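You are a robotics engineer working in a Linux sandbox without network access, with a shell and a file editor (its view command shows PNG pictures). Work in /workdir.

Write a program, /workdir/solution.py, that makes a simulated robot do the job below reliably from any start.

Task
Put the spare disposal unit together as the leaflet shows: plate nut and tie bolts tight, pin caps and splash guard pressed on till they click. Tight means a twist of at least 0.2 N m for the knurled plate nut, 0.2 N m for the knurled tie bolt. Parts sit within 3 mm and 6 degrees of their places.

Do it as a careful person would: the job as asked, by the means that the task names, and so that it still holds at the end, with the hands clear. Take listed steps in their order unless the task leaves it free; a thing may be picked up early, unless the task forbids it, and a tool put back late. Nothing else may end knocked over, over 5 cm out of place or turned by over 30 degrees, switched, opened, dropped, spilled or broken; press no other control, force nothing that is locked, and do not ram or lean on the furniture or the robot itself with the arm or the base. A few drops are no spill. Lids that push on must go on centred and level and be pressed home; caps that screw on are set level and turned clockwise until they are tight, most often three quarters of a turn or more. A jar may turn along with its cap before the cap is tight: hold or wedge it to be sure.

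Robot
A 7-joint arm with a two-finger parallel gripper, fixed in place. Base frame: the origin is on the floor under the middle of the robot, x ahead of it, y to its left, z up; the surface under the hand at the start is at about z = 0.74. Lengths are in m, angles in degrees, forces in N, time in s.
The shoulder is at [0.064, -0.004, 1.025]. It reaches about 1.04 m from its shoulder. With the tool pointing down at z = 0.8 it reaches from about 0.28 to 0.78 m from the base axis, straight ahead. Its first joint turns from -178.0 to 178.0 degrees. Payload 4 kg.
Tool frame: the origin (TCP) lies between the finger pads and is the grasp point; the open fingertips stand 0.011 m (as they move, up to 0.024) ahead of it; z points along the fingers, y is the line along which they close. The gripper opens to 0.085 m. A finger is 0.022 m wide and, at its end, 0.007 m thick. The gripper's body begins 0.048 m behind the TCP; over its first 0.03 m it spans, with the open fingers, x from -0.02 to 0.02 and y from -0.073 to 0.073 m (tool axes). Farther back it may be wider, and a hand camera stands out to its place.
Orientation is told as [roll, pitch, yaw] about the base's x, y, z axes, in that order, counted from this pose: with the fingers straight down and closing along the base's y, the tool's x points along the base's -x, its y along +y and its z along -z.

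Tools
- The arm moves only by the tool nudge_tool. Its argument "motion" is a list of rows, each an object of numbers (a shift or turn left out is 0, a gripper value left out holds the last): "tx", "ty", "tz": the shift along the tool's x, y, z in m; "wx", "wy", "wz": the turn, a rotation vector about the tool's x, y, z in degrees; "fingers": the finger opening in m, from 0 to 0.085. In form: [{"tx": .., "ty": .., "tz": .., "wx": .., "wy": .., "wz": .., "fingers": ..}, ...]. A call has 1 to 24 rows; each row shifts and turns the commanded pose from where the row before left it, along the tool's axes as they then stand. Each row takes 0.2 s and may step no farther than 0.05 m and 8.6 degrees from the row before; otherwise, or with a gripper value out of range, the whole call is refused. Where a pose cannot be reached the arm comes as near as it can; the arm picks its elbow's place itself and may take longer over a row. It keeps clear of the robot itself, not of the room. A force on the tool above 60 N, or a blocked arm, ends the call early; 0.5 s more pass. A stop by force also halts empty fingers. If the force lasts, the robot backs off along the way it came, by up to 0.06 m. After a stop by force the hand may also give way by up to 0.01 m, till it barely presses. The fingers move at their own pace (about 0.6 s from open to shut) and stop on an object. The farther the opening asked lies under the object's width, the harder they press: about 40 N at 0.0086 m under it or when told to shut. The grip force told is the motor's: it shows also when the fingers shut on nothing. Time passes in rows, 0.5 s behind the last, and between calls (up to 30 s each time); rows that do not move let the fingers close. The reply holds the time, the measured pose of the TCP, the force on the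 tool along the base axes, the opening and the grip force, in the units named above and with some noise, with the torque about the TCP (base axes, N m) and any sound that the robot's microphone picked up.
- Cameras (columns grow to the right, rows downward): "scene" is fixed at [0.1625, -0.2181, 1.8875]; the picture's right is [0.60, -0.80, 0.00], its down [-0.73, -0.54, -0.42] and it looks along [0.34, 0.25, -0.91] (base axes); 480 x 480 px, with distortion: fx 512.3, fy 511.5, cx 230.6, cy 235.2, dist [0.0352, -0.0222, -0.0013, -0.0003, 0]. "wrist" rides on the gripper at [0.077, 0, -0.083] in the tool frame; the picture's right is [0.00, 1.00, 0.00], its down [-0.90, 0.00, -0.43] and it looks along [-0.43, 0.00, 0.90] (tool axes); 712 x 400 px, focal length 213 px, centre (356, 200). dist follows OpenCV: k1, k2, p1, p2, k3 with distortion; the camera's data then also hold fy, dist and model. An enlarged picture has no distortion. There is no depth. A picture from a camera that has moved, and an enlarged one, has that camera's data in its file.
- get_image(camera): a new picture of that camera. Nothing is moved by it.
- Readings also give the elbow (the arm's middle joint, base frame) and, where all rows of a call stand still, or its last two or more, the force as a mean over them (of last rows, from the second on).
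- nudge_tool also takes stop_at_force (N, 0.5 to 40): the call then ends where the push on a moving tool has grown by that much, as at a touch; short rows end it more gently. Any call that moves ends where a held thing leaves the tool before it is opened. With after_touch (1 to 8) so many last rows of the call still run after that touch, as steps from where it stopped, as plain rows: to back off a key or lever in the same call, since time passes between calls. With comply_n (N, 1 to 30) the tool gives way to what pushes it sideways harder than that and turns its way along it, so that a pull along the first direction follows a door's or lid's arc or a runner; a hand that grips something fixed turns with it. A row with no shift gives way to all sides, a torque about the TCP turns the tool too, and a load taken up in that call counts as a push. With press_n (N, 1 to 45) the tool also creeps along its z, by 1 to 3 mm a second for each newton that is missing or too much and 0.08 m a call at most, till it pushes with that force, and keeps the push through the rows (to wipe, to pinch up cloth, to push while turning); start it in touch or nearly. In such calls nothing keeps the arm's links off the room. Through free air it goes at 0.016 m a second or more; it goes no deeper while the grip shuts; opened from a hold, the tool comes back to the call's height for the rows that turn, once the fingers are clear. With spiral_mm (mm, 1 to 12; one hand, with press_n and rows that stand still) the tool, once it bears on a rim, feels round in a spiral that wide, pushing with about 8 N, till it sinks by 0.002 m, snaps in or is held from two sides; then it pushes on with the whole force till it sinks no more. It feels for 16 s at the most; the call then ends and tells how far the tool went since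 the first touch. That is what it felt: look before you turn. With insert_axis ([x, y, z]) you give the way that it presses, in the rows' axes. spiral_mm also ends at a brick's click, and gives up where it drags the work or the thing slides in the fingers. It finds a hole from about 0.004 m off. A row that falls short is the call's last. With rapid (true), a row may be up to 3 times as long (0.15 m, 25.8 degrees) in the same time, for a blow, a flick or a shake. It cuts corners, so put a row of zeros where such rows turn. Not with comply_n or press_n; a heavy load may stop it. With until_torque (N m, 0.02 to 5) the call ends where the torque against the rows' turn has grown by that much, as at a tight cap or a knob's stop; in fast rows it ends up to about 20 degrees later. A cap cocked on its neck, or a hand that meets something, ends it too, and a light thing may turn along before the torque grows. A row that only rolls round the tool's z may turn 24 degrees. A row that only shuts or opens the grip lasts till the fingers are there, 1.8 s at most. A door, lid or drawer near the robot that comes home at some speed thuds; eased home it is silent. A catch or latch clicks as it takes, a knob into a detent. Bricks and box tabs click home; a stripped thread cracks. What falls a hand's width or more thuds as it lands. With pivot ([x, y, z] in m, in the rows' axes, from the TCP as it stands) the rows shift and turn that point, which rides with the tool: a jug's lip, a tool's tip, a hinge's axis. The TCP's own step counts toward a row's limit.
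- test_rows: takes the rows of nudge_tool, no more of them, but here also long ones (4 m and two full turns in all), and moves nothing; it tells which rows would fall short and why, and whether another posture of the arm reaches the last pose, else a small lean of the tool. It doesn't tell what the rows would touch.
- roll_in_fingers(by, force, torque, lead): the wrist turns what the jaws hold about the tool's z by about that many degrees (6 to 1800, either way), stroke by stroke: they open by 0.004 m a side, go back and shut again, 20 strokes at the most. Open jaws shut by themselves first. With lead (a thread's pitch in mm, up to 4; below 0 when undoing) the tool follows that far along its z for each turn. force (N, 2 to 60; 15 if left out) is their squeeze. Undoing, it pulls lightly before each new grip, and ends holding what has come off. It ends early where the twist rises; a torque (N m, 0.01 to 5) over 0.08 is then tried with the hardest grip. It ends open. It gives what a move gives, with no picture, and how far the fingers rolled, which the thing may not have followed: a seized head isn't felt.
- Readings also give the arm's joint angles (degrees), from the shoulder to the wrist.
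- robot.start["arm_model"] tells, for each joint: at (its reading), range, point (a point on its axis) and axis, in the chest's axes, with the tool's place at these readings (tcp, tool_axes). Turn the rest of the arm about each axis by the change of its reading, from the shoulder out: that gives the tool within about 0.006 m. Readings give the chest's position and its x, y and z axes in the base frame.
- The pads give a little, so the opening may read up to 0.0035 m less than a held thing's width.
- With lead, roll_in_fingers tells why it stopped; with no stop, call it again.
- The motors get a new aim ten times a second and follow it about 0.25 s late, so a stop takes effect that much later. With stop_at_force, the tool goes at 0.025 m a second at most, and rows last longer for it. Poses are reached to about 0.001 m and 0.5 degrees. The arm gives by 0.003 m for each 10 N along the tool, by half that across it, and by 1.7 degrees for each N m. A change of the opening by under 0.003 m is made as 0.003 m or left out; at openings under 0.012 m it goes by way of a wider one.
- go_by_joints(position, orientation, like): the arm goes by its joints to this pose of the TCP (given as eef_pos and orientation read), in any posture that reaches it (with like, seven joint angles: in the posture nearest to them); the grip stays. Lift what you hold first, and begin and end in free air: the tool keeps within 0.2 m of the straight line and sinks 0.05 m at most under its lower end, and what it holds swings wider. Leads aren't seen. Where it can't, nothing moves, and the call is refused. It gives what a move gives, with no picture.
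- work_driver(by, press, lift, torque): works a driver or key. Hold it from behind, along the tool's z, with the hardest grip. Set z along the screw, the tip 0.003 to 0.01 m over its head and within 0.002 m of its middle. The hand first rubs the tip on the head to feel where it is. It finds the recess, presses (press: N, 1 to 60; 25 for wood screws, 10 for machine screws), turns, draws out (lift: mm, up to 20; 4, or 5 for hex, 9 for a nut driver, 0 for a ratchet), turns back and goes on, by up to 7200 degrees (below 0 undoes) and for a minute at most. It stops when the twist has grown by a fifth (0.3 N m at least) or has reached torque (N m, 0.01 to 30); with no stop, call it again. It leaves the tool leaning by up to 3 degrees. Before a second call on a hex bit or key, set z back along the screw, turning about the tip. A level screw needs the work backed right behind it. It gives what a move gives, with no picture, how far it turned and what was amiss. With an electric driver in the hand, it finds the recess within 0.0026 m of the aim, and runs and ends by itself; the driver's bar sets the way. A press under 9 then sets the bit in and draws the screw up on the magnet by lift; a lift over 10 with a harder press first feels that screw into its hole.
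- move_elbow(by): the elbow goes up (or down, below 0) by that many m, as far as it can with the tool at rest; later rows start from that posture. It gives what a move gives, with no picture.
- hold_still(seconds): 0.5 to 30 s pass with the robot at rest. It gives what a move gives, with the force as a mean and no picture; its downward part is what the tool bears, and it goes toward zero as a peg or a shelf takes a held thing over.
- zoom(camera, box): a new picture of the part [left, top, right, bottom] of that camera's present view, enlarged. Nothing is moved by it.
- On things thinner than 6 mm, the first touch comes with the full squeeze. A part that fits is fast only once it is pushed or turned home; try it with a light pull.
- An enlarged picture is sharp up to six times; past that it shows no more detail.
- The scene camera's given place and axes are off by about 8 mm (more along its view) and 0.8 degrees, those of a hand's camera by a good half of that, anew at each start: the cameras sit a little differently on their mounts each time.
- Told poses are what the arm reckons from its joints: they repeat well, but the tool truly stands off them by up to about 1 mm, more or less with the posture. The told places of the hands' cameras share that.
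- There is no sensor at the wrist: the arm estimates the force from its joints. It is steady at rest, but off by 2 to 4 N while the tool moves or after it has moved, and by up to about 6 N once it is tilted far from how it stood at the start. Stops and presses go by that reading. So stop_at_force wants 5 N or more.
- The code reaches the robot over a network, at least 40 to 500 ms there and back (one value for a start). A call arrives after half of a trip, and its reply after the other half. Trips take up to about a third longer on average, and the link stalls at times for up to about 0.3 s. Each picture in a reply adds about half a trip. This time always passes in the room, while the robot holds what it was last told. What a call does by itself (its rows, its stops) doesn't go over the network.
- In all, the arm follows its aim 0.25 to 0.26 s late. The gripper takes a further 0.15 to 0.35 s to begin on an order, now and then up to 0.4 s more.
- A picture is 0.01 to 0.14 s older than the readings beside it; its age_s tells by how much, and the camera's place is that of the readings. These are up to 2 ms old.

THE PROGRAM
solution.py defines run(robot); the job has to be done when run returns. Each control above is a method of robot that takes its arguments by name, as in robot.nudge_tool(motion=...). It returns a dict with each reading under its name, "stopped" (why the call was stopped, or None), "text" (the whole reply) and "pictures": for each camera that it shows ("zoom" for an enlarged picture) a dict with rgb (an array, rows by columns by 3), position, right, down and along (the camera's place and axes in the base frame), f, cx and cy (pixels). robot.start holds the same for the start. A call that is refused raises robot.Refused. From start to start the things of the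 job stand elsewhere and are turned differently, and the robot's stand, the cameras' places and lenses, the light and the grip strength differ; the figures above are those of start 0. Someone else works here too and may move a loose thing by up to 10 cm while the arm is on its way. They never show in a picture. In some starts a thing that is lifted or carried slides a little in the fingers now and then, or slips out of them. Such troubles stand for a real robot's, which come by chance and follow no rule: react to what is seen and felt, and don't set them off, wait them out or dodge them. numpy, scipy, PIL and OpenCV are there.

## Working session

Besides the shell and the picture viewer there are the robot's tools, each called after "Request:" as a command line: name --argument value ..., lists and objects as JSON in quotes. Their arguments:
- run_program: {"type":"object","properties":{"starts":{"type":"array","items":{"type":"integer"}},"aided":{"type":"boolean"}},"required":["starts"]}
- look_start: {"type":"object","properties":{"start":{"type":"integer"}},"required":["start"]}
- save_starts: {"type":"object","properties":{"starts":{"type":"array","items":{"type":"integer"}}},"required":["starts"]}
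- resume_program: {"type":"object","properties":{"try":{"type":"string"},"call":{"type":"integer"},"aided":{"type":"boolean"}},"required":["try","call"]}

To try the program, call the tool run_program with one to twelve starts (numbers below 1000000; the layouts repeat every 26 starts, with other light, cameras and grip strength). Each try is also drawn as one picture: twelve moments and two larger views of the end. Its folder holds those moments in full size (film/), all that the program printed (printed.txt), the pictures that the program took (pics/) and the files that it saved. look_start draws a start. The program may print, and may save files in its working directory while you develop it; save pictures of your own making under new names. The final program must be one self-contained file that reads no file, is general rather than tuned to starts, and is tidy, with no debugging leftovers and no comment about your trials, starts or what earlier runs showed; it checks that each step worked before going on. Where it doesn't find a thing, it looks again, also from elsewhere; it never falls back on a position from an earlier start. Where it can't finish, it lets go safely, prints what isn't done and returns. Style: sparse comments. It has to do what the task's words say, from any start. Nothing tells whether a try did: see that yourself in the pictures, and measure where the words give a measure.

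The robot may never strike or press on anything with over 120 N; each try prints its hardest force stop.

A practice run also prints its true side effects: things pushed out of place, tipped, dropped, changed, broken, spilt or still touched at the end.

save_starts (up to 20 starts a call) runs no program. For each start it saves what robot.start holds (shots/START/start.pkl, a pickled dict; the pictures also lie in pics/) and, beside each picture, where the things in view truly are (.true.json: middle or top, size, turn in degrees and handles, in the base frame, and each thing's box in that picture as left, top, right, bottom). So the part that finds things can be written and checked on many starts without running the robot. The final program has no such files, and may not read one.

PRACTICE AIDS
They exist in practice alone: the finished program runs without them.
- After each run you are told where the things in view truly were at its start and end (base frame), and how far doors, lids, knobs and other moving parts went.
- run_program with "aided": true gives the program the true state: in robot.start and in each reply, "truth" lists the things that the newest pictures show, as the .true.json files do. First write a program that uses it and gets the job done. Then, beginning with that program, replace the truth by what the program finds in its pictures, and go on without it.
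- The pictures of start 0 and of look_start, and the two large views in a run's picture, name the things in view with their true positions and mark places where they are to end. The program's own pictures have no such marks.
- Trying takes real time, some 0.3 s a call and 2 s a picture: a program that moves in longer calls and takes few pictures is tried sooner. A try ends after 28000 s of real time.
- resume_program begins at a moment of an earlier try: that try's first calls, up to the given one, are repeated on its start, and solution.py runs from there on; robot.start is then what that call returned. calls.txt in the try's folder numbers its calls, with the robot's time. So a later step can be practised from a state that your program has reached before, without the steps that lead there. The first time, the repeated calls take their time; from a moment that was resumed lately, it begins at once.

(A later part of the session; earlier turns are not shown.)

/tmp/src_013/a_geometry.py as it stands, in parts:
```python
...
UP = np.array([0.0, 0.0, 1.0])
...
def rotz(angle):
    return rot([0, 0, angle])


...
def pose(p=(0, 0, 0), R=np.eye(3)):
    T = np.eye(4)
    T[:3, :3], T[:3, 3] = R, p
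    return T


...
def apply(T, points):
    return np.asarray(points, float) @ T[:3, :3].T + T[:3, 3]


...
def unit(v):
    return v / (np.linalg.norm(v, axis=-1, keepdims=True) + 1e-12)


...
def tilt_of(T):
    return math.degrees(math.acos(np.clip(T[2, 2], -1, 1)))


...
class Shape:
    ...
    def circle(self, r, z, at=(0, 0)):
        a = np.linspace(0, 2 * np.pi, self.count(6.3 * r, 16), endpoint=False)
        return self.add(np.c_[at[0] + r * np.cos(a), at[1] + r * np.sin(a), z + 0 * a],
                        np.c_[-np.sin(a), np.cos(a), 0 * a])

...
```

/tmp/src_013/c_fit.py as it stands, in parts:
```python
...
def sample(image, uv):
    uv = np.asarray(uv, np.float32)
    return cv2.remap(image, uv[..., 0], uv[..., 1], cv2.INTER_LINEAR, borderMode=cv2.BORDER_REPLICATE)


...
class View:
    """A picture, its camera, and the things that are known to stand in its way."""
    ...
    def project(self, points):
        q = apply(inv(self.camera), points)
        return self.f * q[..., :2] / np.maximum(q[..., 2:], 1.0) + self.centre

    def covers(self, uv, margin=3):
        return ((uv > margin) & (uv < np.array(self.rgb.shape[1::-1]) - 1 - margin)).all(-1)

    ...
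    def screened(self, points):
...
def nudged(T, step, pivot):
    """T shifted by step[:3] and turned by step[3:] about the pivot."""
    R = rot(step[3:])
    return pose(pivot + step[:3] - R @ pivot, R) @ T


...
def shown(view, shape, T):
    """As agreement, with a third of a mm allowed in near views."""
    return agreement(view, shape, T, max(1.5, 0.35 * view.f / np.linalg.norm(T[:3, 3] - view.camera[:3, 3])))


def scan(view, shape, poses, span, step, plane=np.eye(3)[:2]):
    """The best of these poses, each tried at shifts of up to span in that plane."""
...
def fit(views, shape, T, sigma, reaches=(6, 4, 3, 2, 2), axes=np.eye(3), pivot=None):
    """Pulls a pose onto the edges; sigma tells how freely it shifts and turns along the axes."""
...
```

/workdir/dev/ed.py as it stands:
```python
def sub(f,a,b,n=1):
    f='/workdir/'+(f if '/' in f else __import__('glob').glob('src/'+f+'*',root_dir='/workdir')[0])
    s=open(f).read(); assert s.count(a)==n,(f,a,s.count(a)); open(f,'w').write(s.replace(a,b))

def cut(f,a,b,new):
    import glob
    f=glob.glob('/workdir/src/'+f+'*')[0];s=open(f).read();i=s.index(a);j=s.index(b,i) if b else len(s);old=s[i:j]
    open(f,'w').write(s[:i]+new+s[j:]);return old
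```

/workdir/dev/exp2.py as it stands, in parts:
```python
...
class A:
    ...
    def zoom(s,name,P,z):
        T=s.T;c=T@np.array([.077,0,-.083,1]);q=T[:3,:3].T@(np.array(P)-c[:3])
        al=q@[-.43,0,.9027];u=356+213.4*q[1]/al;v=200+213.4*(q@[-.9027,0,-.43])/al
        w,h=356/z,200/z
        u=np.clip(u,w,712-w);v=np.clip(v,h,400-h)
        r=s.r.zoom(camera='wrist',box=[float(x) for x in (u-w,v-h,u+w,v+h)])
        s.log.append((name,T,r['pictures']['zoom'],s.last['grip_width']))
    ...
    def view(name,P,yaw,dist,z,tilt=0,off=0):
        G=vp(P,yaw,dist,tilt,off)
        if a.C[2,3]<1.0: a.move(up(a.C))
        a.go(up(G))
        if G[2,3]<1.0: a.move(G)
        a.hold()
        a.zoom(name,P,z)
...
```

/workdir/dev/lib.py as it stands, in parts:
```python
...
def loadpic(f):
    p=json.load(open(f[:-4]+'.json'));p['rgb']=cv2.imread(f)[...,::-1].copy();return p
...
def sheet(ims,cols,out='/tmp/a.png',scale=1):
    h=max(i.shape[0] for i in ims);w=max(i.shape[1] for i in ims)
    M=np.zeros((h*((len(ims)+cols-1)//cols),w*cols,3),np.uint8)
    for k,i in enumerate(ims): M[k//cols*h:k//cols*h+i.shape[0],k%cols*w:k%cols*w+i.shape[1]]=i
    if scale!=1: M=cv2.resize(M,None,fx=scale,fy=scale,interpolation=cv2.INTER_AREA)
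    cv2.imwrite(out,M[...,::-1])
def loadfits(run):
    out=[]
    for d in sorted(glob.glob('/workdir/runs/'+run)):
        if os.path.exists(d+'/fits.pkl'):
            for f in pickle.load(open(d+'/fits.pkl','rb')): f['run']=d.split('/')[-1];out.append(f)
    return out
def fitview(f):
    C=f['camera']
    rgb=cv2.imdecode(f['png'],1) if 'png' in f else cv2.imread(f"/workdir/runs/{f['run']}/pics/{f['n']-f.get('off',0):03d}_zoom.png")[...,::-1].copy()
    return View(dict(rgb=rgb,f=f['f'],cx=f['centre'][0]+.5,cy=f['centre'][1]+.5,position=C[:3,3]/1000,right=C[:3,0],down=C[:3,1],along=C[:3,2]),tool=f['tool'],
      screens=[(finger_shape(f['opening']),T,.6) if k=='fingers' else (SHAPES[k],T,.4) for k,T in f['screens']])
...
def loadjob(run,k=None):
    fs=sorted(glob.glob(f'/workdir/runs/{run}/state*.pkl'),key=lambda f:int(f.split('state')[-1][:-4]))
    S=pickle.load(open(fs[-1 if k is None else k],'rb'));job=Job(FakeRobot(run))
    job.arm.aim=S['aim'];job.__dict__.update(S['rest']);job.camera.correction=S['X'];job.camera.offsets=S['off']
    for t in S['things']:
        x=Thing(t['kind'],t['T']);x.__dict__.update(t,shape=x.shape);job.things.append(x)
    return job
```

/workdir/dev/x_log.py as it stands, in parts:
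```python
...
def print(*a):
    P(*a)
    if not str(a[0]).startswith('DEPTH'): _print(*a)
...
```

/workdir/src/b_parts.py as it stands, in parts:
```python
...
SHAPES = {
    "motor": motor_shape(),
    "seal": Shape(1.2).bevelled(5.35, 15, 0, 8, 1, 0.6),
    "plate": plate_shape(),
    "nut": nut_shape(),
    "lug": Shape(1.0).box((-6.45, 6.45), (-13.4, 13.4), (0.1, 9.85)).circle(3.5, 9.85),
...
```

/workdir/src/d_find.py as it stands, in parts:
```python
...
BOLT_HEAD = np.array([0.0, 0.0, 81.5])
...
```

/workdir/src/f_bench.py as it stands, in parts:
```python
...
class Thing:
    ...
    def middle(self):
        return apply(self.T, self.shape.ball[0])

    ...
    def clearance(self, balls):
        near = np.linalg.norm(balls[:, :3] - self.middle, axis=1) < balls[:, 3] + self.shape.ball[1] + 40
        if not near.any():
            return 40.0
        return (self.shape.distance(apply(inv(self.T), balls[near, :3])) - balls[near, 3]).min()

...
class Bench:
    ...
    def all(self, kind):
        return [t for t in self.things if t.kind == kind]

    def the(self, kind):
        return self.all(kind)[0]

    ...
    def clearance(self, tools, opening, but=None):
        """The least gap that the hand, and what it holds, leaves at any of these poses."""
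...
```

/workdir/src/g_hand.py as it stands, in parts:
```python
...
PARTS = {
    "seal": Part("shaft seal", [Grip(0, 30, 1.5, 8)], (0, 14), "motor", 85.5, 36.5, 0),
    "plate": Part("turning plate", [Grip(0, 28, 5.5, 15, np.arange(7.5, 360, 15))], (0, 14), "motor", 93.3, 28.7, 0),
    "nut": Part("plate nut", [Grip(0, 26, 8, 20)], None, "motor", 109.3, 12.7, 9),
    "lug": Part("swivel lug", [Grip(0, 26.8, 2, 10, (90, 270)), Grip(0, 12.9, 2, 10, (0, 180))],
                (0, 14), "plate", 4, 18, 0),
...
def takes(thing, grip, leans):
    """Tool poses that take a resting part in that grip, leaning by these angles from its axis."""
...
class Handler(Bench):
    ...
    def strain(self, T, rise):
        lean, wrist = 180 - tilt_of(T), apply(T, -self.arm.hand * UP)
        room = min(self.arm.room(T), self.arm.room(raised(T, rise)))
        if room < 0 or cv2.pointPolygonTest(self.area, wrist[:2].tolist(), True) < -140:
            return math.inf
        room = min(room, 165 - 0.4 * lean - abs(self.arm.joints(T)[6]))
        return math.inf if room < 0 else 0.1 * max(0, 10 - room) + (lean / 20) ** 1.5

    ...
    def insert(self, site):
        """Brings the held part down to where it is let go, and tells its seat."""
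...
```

View /tmp/a.png

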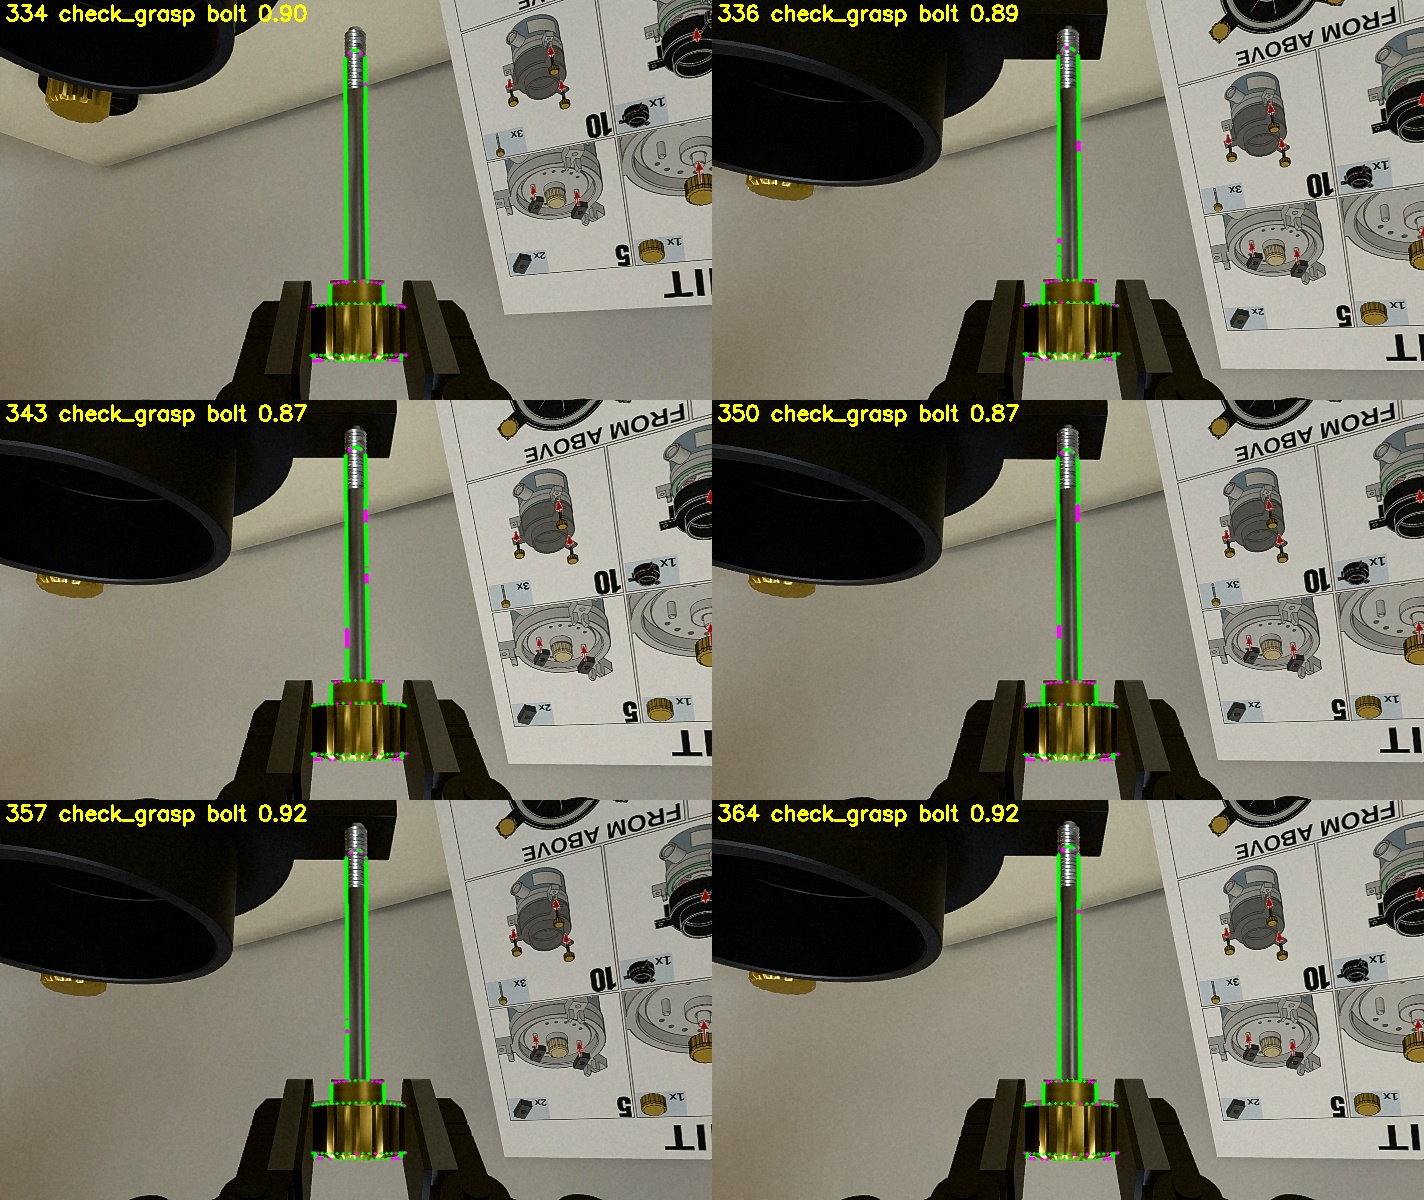

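```bash
cd /workdir/dev && python - <<'E'
from ed import sub,cut
sub('b_','''    s.spacing = 0.25
    return s.circle(1.7, 0)
''','''    return s.circle(1.7, 0).circle(1.65, 0).circle(1.6, 0)
''')
sub('d_','''def settle(''','''def true_up(view, kind, T):
    """Settles what a fit of edges leaves in doubt: the plate's dots and the bolt's threads all look alike."""
    if kind == "plate":
        turned = scan(view, SHAPES[kind], [T @ pose(R=rotz(turn)) for turn in range(-90, 90, 2)], 0.6, 0.6)
        fits = [fit([view], SHAPES[kind], P, [0.5, 0.5, 0, 0, 0, 3]) for P in (T, turned)]
        return max(fits, key=lambda P: shown(view, SHAPES[kind], P))
    if kind != "bolt":
        return T
    head = apply(T, BOLT_HEAD)
    across = unit(np.cross(T[:3, 2], head - view.camera[:3, 3]))
    heights = np.linspace(-5, 5, 40)

    def ending(swing):
        spine = apply(nudged(T, np.r_[0, 0, 0, swing * across], head), np.outer(heights + 0.7, UP))
        uv = view.project(spine[:, None] + np.outer(np.linspace(-3.5, 3.5, 15), across))
        if not view.covers(uv).all() or view.screened(spine[8:]).any():
            return 0.0
        busy = np.log(0.15 + np.linalg.norm(np.diff(sample(view.tone, uv), axis=1), axis=2).mean(1))
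        weights = np.sign(heights) * (6 - np.abs(heights))
        return 2 * busy @ weights / np.abs(weights).sum() - 0.01 * abs(swing)

    swing = max(np.arange(-16, 16.1, 0.25), key=ending)
    global DBG; DBG=(swing,round(ending(swing),2),round(ending(0),2))
    return nudged(T, np.r_[0, 0, 0, swing * across], head) if ending(swing) > 0.5 else T


def settle(''')
E
cat > /tmp/t.py <<'E'
import sys; sys.path.insert(0,'/workdir/dev')
import lib
from lib import *
sh=SHAPES['bolt'];R=[]
for f in loadfits('014_*')+loadfits('013_*'):
    if f['kind']!='bolt' or f['who']=='inspect': continue
    v=fitview(f);T=f['T'];m=apply(T,44*UP)
    B=[1000*np.array(t['centre']) for t in f['truth'] if 'tie bolt' in t['name']]
    if not B: continue
    c=min(B,key=lambda c:np.linalg.norm(c-m))
    if np.linalg.norm(c-m)>16: continue
    c=c+{'start9':[.4,.6,0],'start12':[-.6,-.4,0],'start2':[.3,.3,0]}[f['run'][4:]]
    h=apply(T,BOLT_HEAD);ac=unit(np.cross(T[:3,2],h-v.camera[:3,3]));d=np.cross(ac,T[:3,2])
    ax=np.c_[d,ac,T[:3,2]]
    T1=true_up(v,'bolt',T);T2=fit([v],sh,T1,[1,1,1,1,1,0],(4,3,2,2),ax,h)
    e=[round((apply(X,44*UP)-c)@d,1) for X in(T,T1,T2)];R.append(e+[f['who']=='confirm',*lib.DBG])
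    if max(map(abs,e))>1.6 or f['who']=='confirm': print(f['run'][2:],f['n'],f['who'][:4],*e,'|',*lib.DBG,end=' ;; ')
R=np.array(R,float);G=R[R[:,3]==0];print('\n',len(G),np.percentile(G[:,:3],[10,50,90],axis=0),np.percentile(G[:,5],[0,10,50]))
E
python /tmp/t.py
```

```text
4_start12 287 conf -0.1 -2.1 -2.2 | 3.0 1.61 0.62 ;; 4_start12 307 chec 0.0 -6.2 -6.1 | 9.5 1.26 1.14 ;; 4_start12 325 conf 3.7 -3.3 -2.8 | 10.75 1.56 0.0 ;; 4_start12 334 chec 5.2 -1.6 -1.5 | 10.5 2.11 0.0 ;; 4_start12 336 chec 3.9 -2.6 -2.3 | 10.0 1.84 -0.03 ;; 4_start12 343 chec 4.1 -2.2 -1.9 | 9.75 1.76 -0.01 ;; 4_start12 350 chec 4.0 -3.5 -3.3 | 11.5 1.76 -0.03 ;; 4_start12 357 chec 5.4 -2.6 -2.7 | 12.25 1.78 0.01 ;; 4_start12 364 chec 4.2 -3.0 -1.8 | 11.0 1.59 -0.08 ;; 4_start12 372 chec 14.2 17.8 17.6 | -5.5 0.71 0.15 ;; 4_start12 377 chec 13.6 13.6 13.6 | -5.5 0.36 -0.07 ;; 4_start12 379 chec 12.6 12.6 12.4 | -4.5 0.37 0.03 ;; 4_start12 398 conf 15.0 15.0 14.9 | -4.75 0.05 0.0 ;; 4_start2 294 conf 1.0 -0.9 -0.8 | 3.0 1.88 -0.11 ;; 4_start2 309 conf 0.6 -1.9 -1.5 | 3.75 1.68 0.61 ;; 4_start2 318 chec -0.6 -4.0 -3.7 | 5.25 0.88 0.24 ;; 4_start2 325 chec -0.0 -3.1 -3.4 | 4.75 0.98 0.43 ;; 4_start2 338 conf 0.4 -1.5 -1.4 | 3.0 1.67 0.73 ;; 4_start2 373 conf -0.4 -3.2 -2.2 | 4.25 1.04 0.88 ;; 4_start2 388 conf 0.8 -2.5 -2.5 | 5.0 1.59 0.6 ;; 4_start2 410 conf -0.7 -0.7 -1.0 | -8.25 -0.06 -0.2 ;; 4_start2 425 conf -0.5 -2.4 -1.6 | 3.0 1.25 0.89 ;; 4_start2 438 chec 0.4 -2.3 -1.7 | 4.0 1.63 0.37 ;; 4_start2 443 chec 0.7 -4.2 -3.2 | 7.5 0.79 -0.02 ;; 4_start2 470 conf -8.1 -8.1 -7.9 | -16.0 0.0 0.0 ;; 4_start9 293 conf -0.5 -0.1 -0.5 | -0.5 1.18 1.16 ;; 4_start9 309 conf -0.3 -2.1 -1.7 | 2.75 1.53 1.15 ;; 4_start9 320 chec -0.2 -2.8 -2.2 | 4.0 1.69 0.53 ;; 4_start9 325 chec -0.5 -4.1 -3.6 | 5.5 1.12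 0.13 ;; 4_start9 327 chec 0.0 -2.1 -2.4 | 3.25 1.05 0.43 ;; 4_start9 344 conf 4.0 -1.7 -1.2 | 8.75 1.86 0.0 ;; 4_start9 359 conf 0.3 -1.7 -1.2 | 3.0 1.34 0.65 ;; 4_start9 368 chec -1.8 -3.0 -2.5 | 1.75 1.81 1.16 ;; 4_start9 370 chec -1.9 -3.2 -3.4 | 2.0 1.68 1.08 ;; 4_start9 375 chec -1.7 -3.6 -3.3 | 3.0 0.87 0.52 ;; 4_start9 377 chec -0.2 -1.9 -1.8 | 2.5 1.19 0.28 ;; 4_start9 390 conf 0.2 -1.0 -0.5 | 1.75 1.14 0.73 ;; 4_start9 398 chec -1.5 -2.9 -2.2 | 2.0 1.54 0.69 ;; 4_start9 400 chec -1.2 -2.7 -2.9 | 2.25 1.72 0.7 ;; 4_start9 405 chec -1.1 -2.5 -1.8 | 2.0 1.33 0.85 ;; 4_start9 407 chec -0.6 -1.9 -1.1 | 2.0 1.31 0.96 ;; 4_start9 451 conf 4.4 4.4 4.6 | -16.0 0.0 0.0 ;; 3_start12 253 conf 0.4 -3.2 -2.7 | 5.5 1.45 0.41 ;; 3_start12 268 conf -0.7 -2.6 -2.0 | 3.0 1.8 0.94 ;; 3_start12 285 conf 0.0 -2.1 -2.0 | 3.25 1.49 0.62 ;; 3_start12 293 chec 4.2 0.1 0.1 | 6.25 1.94 -0.05 ;; 3_start12 295 chec 7.8 2.1 2.5 | 8.75 1.67 -0.06 ;; 3_start12 310 conf 3.5 -3.9 -3.3 | 11.25 1.28 0.0 ;; 3_start12 325 conf -0.6 -1.4 -1.1 | 1.25 1.63 1.11 ;; 3_start9 273 conf -0.6 0.9 1.2 | -2.25 1.18 0.98 ;; 3_start9 292 conf -1.4 -6.0 -5.3 | 7.0 1.45 0.92 ;; 3_start9 300 chec -2.1 -3.7 -3.3 | 2.5 1.55 1.36 ;; 3_start9 303 chec -1.8 -4.6 -4.4 | 4.25 1.28 0.83 ;; 3_start9 324 conf 3.8 -1.6 -0.9 | 8.25 1.78 0.0 ;; 3_start9 338 conf -0.1 -3.0 -2.5 | 4.5 1.08 0.51 ;; 3_start9 346 chec -1.7 -4.6 -4.3 | 4.5 1.44 0.16 ;; 3_start9 348 chec 4.6 -1.6 -0.9 | 9.5 1.62 0.09 ;; 3_start9 377 conf 2.4 2.4 2.8 | 0.25 0.41 0.39 ;; 3_start9 383 conf -0.3 -1.7 -1.0 | 2.25 0.99 0.66 ;; 3_start9 391 chec -0.9 -3.4 -2.4 | 3.75 1.42 0.78 ;; 3_start9 393 chec -0.5 -3.0 -1.9 | 3.75 1.93 0.69 ;; 3_start9 399 chec -0.7 -3.2 -2.6 | 3.75 1.77 0.67 ;; 3_start9 405 chec 0.2 -3.7 -2.7 | 6.0 2.0 0.15 ;; 3_start9 412 chec 0.9 -1.7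 -1.8 | 4.0 1.67 0.47 ;; 3_start9 420 chec 2.6 -0.3 -0.2 | 4.5 1.45 0.69 ;; 
 49 [[-1.7  -4.02 -3.44]
 [ 0.   -2.2  -1.8 ]
 [ 5.24 -0.22  0.34]] [0.22 0.77 1.54]
```

```bash
cd /workdir/dev && python - <<'E'
from ed import sub,cut
sub('d_','''np.outer(heights + 0.7, UP))
''','''np.outer(heights - 0.4, UP) + front)
''')
sub('d_','''    heights = np.linspace(-5, 5, 40)
''','''    heights, front = np.linspace(-5, 5, 40), 1.7 * np.cross(T[:3, 2], across) @ T[:3, :3]
''')
sub('d_','if ending(swing) > 0.5 else T','if ending(swing) > max(ending(0) + 0.3, 0.8) else T')
E
sed -i "s/>1.6 or f\['who'\]=='confirm'/>1.9/" /tmp/t.py; python /tmp/t.py
```

```text
4_start12 307 chec 0.0 -4.5 -4.6 | 7.0 1.3 0.47 ;; 4_start12 325 conf 3.7 -1.1 -1.6 | 7.25 1.59 0.0 ;; 4_start12 334 chec 5.2 -0.0 -0.1 | 8.0 2.11 0.0 ;; 4_start12 336 chec 3.9 -0.9 -0.4 | 7.25 1.86 -0.02 ;; 4_start12 343 chec 4.1 -0.6 -0.4 | 7.25 1.8 -0.03 ;; 4_start12 350 chec 4.0 -1.5 -1.0 | 8.5 1.77 0.02 ;; 4_start12 357 chec 5.4 -0.8 -1.0 | 9.5 1.82 0.02 ;; 4_start12 364 chec 4.2 -1.4 -1.0 | 8.5 1.7 -0.01 ;; 4_start12 372 chec 14.2 14.2 14.0 | -7.75 0.7 0.22 ;; 4_start12 377 chec 13.6 13.6 13.6 | -7.75 0.34 0.17 ;; 4_start12 379 chec 12.6 12.6 12.4 | -6.75 0.35 0.01 ;; 4_start12 398 conf 15.0 15.0 14.9 | -6.0 0.06 0.0 ;; 4_start2 318 chec -0.6 -2.4 -2.3 | 2.75 0.93 0.45 ;; 4_start2 443 chec 0.7 -2.2 -1.7 | 4.5 0.86 0.31 ;; 4_start2 470 conf -8.1 -8.1 -7.9 | -16.0 0.0 0.0 ;; 4_start9 325 chec -0.5 -2.1 -1.7 | 2.5 1.15 0.81 ;; 4_start9 344 conf 4.0 -0.6 -0.4 | 7.0 1.86 0.0 ;; 4_start9 451 conf 4.4 4.4 4.6 | -16.0 0.0 0.0 ;; 3_start12 293 chec 4.2 1.8 1.3 | 3.75 1.96 0.57 ;; 3_start12 295 chec 7.8 3.9 3.4 | 6.0 1.7 -0.01 ;; 3_start12 310 conf 3.5 -1.8 -1.9 | 8.0 1.29 0.0 ;; 3_start9 300 chec -2.1 -2.1 -2.2 | -1.0 1.58 1.52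 ;; 3_start9 303 chec -1.8 -1.8 -2.2 | 0.0 1.37 1.37 ;; 3_start9 324 conf 3.8 -0.3 0.2 | 6.25 1.78 0.0 ;; 3_start9 348 chec 4.6 0.5 0.3 | 6.25 1.65 0.17 ;; 3_start9 377 conf 2.4 2.4 2.8 | -2.5 0.38 0.16 ;; 3_start9 420 chec 2.6 2.6 2.4 | 0.75 1.51 1.38 ;; 
 49 [[-1.7  -1.94 -1.7 ]
 [ 0.   -0.5  -0.4 ]
 [ 5.24  1.96  1.52]] [0.23 0.83 1.58]
```

```bash
cd /workdir/dev && python - <<'E'
from ed import sub,cut
sub('d_','heights - 0.4, UP)','heights - 0.8, UP)')
sub('d_','if ending(swing) > max(ending(0) + 0.3, 0.8) else T','if ending(swing) > ending(0) + 1 else T')
sub('d_','    global DBG; DBG=(swing,round(ending(swing),2),round(ending(0),2))\n','')
sub('dev/lib.py',"open(fs[-1 if k is None else k],'rb')","open(fs[-1] if k is None else fs[k] if k<25 else f'/workdir/runs/{run}/state{k}.pkl','rb')")
E
cat > /tmp/t.py <<'E'
import sys; sys.path.insert(0,'/workdir/dev')
from lib import *
job=loadjob('014_start12',313)
for t in job.things:
    if not t.on_unit: print(t.kind,t.middle.round(),t.T[:3,2])
for b in job.all('bolt'):
    if b.on_unit: continue
    for g in PARTS['bolt'].grips:
        print([(round(180-tilt_of(p)),round(job.strain(p,45),1),round(job.clearance([p],g.width+10))) for p in takes(b,g,range(-105,106,15)) if abs(p[2,1])<.01])
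E
python /tmp/t.py
```

```text
rack [619. 341. 746.] [0. 0. 1.]
leaflet [824. 373. 870.] [0. 0. 1.]
block [ 429. -101.  760.] [-0.  0.  1.]
guard [ 781. -249.  748.] [0. 0. 1.]
mount [ 433. -292.  744.] [-0. -0.  1.]
bolt [ 428. -308.  748.] [0.7  0.7  0.13]
bolt [588. 359. 748.] [-0.17  0.98  0.13]
[(22, 1.2, 1), (7, 0.2, -2), (8, 0.2, -1), (23, 1.2, 1), (38, np.float64(2.8), 1), (53, inf, 1), (53, 4.3, -13), (38, 2.6, 1), (23, 1.2, 1), (8, 0.2, -1), (7, 0.2, -2), (22, 1.2, 1)]
[(22, 1.2, 1), (7, 0.2, 3), (8, 0.2, 5), (23, 1.2, 4), (38, np.float64(2.8), 1), (53, inf, -2), (53, 4.3, -14), (38, 2.6, 1), (23, 1.2, 4), (8, 0.2, 5), (7, 0.2, 3), (22, 1.2, 1)]
[(22, 1.2, 0), (7, 0.2, -1), (8, 0.2, -3), (23, 1.2, 0), (38, np.float64(2.8), 4), (53, inf, 3), (53, 4.3, -14), (38, 2.6, 4), (23, 1.2, 0), (8, 0.2, -3), (7, 0.2, -1), (22, 1.2, 0)]
[(22, 1.2, -6), (7, 0.2, -6), (8, 0.2, -6), (23, np.float64(1.3), -6), (38, inf, -5), (53, inf, -5), (53, inf, -13), (38, inf, -5), (23, np.float64(1.3), -6), (8, 0.2, -6), (7, 0.2, -6), (22, 1.2, -6)]
[(22, 1.2, -6), (7, 0.2, -5), (8, 0.2, -5), (23, 1.2, -6), (38, inf, -5), (53, inf, -6), (53, inf, -14), (38, inf, -5), (23, 1.2, -6), (8, 0.2, -5), (7, 0.2, -5), (22, 1.2, -6)]
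[(22, 1.2, -6), (7, 0.2, -5), (8, 0.2, -5), (23, 1.2, -6), (38, inf, -5), (53, inf, -6), (53, inf, -14), (38, inf, -5), (23, 1.2, -6), (8, 0.2, -5), (7, 0.2, -5), (22, 1.2, -6)]
```

```bash
cd /workdir/dev && cat > /tmp/t.py <<'E'
import sys; sys.path.insert(0,'/workdir/dev')
from lib import *
ims=[]
for run in ('014_start9','014_start12'):
  for f in loadfits(run):
    if f['kind']=='gasket' and f['who']=='confirm':
        print([t for t in f['truth'] if 'rest' in t['name']]);v=fitview(f);ims.append(v.rgb);break
job=loadjob('014_start12',0);c=job.the('gasket').T[:3,3]
for fn in sorted(glob.glob('/workdir/runs/014_start12/pics/*zoom.png'))[:7]:
    p=loadpic(fn);p['position']=np.array(p['position'])+np.median(job.camera.offsets,axis=0);v=View(p,job.camera.correction)
    if np.linalg.norm(v.project(c)-v.centre)<230:
        x,y=np.meshgrid(np.arange(-100,100,.5),np.arange(-100,100,.5));ims.append(sample(v.rgb,v.project(np.dstack([x,y,0*x])@rotz(-82).T+c)))
sheet(ims[:4],2)
E
python /tmp/t.py
```

```text
[{'name': 'ring rest', 'centre': [0.635, 0.33, 0.746], 'size': [0.15, 0.068, 0.012], 'yaw': -60.0, 'tilt': 0, 'foot_top_z': [0.74, 0.752]}]
[{'name': 'ring rest', 'centre': [0.62, 0.342, 0.746], 'size': [0.15, 0.068, 0.012], 'yaw': -82.0, 'tilt': 0, 'foot_top_z': [0.74, 0.752]}]
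```

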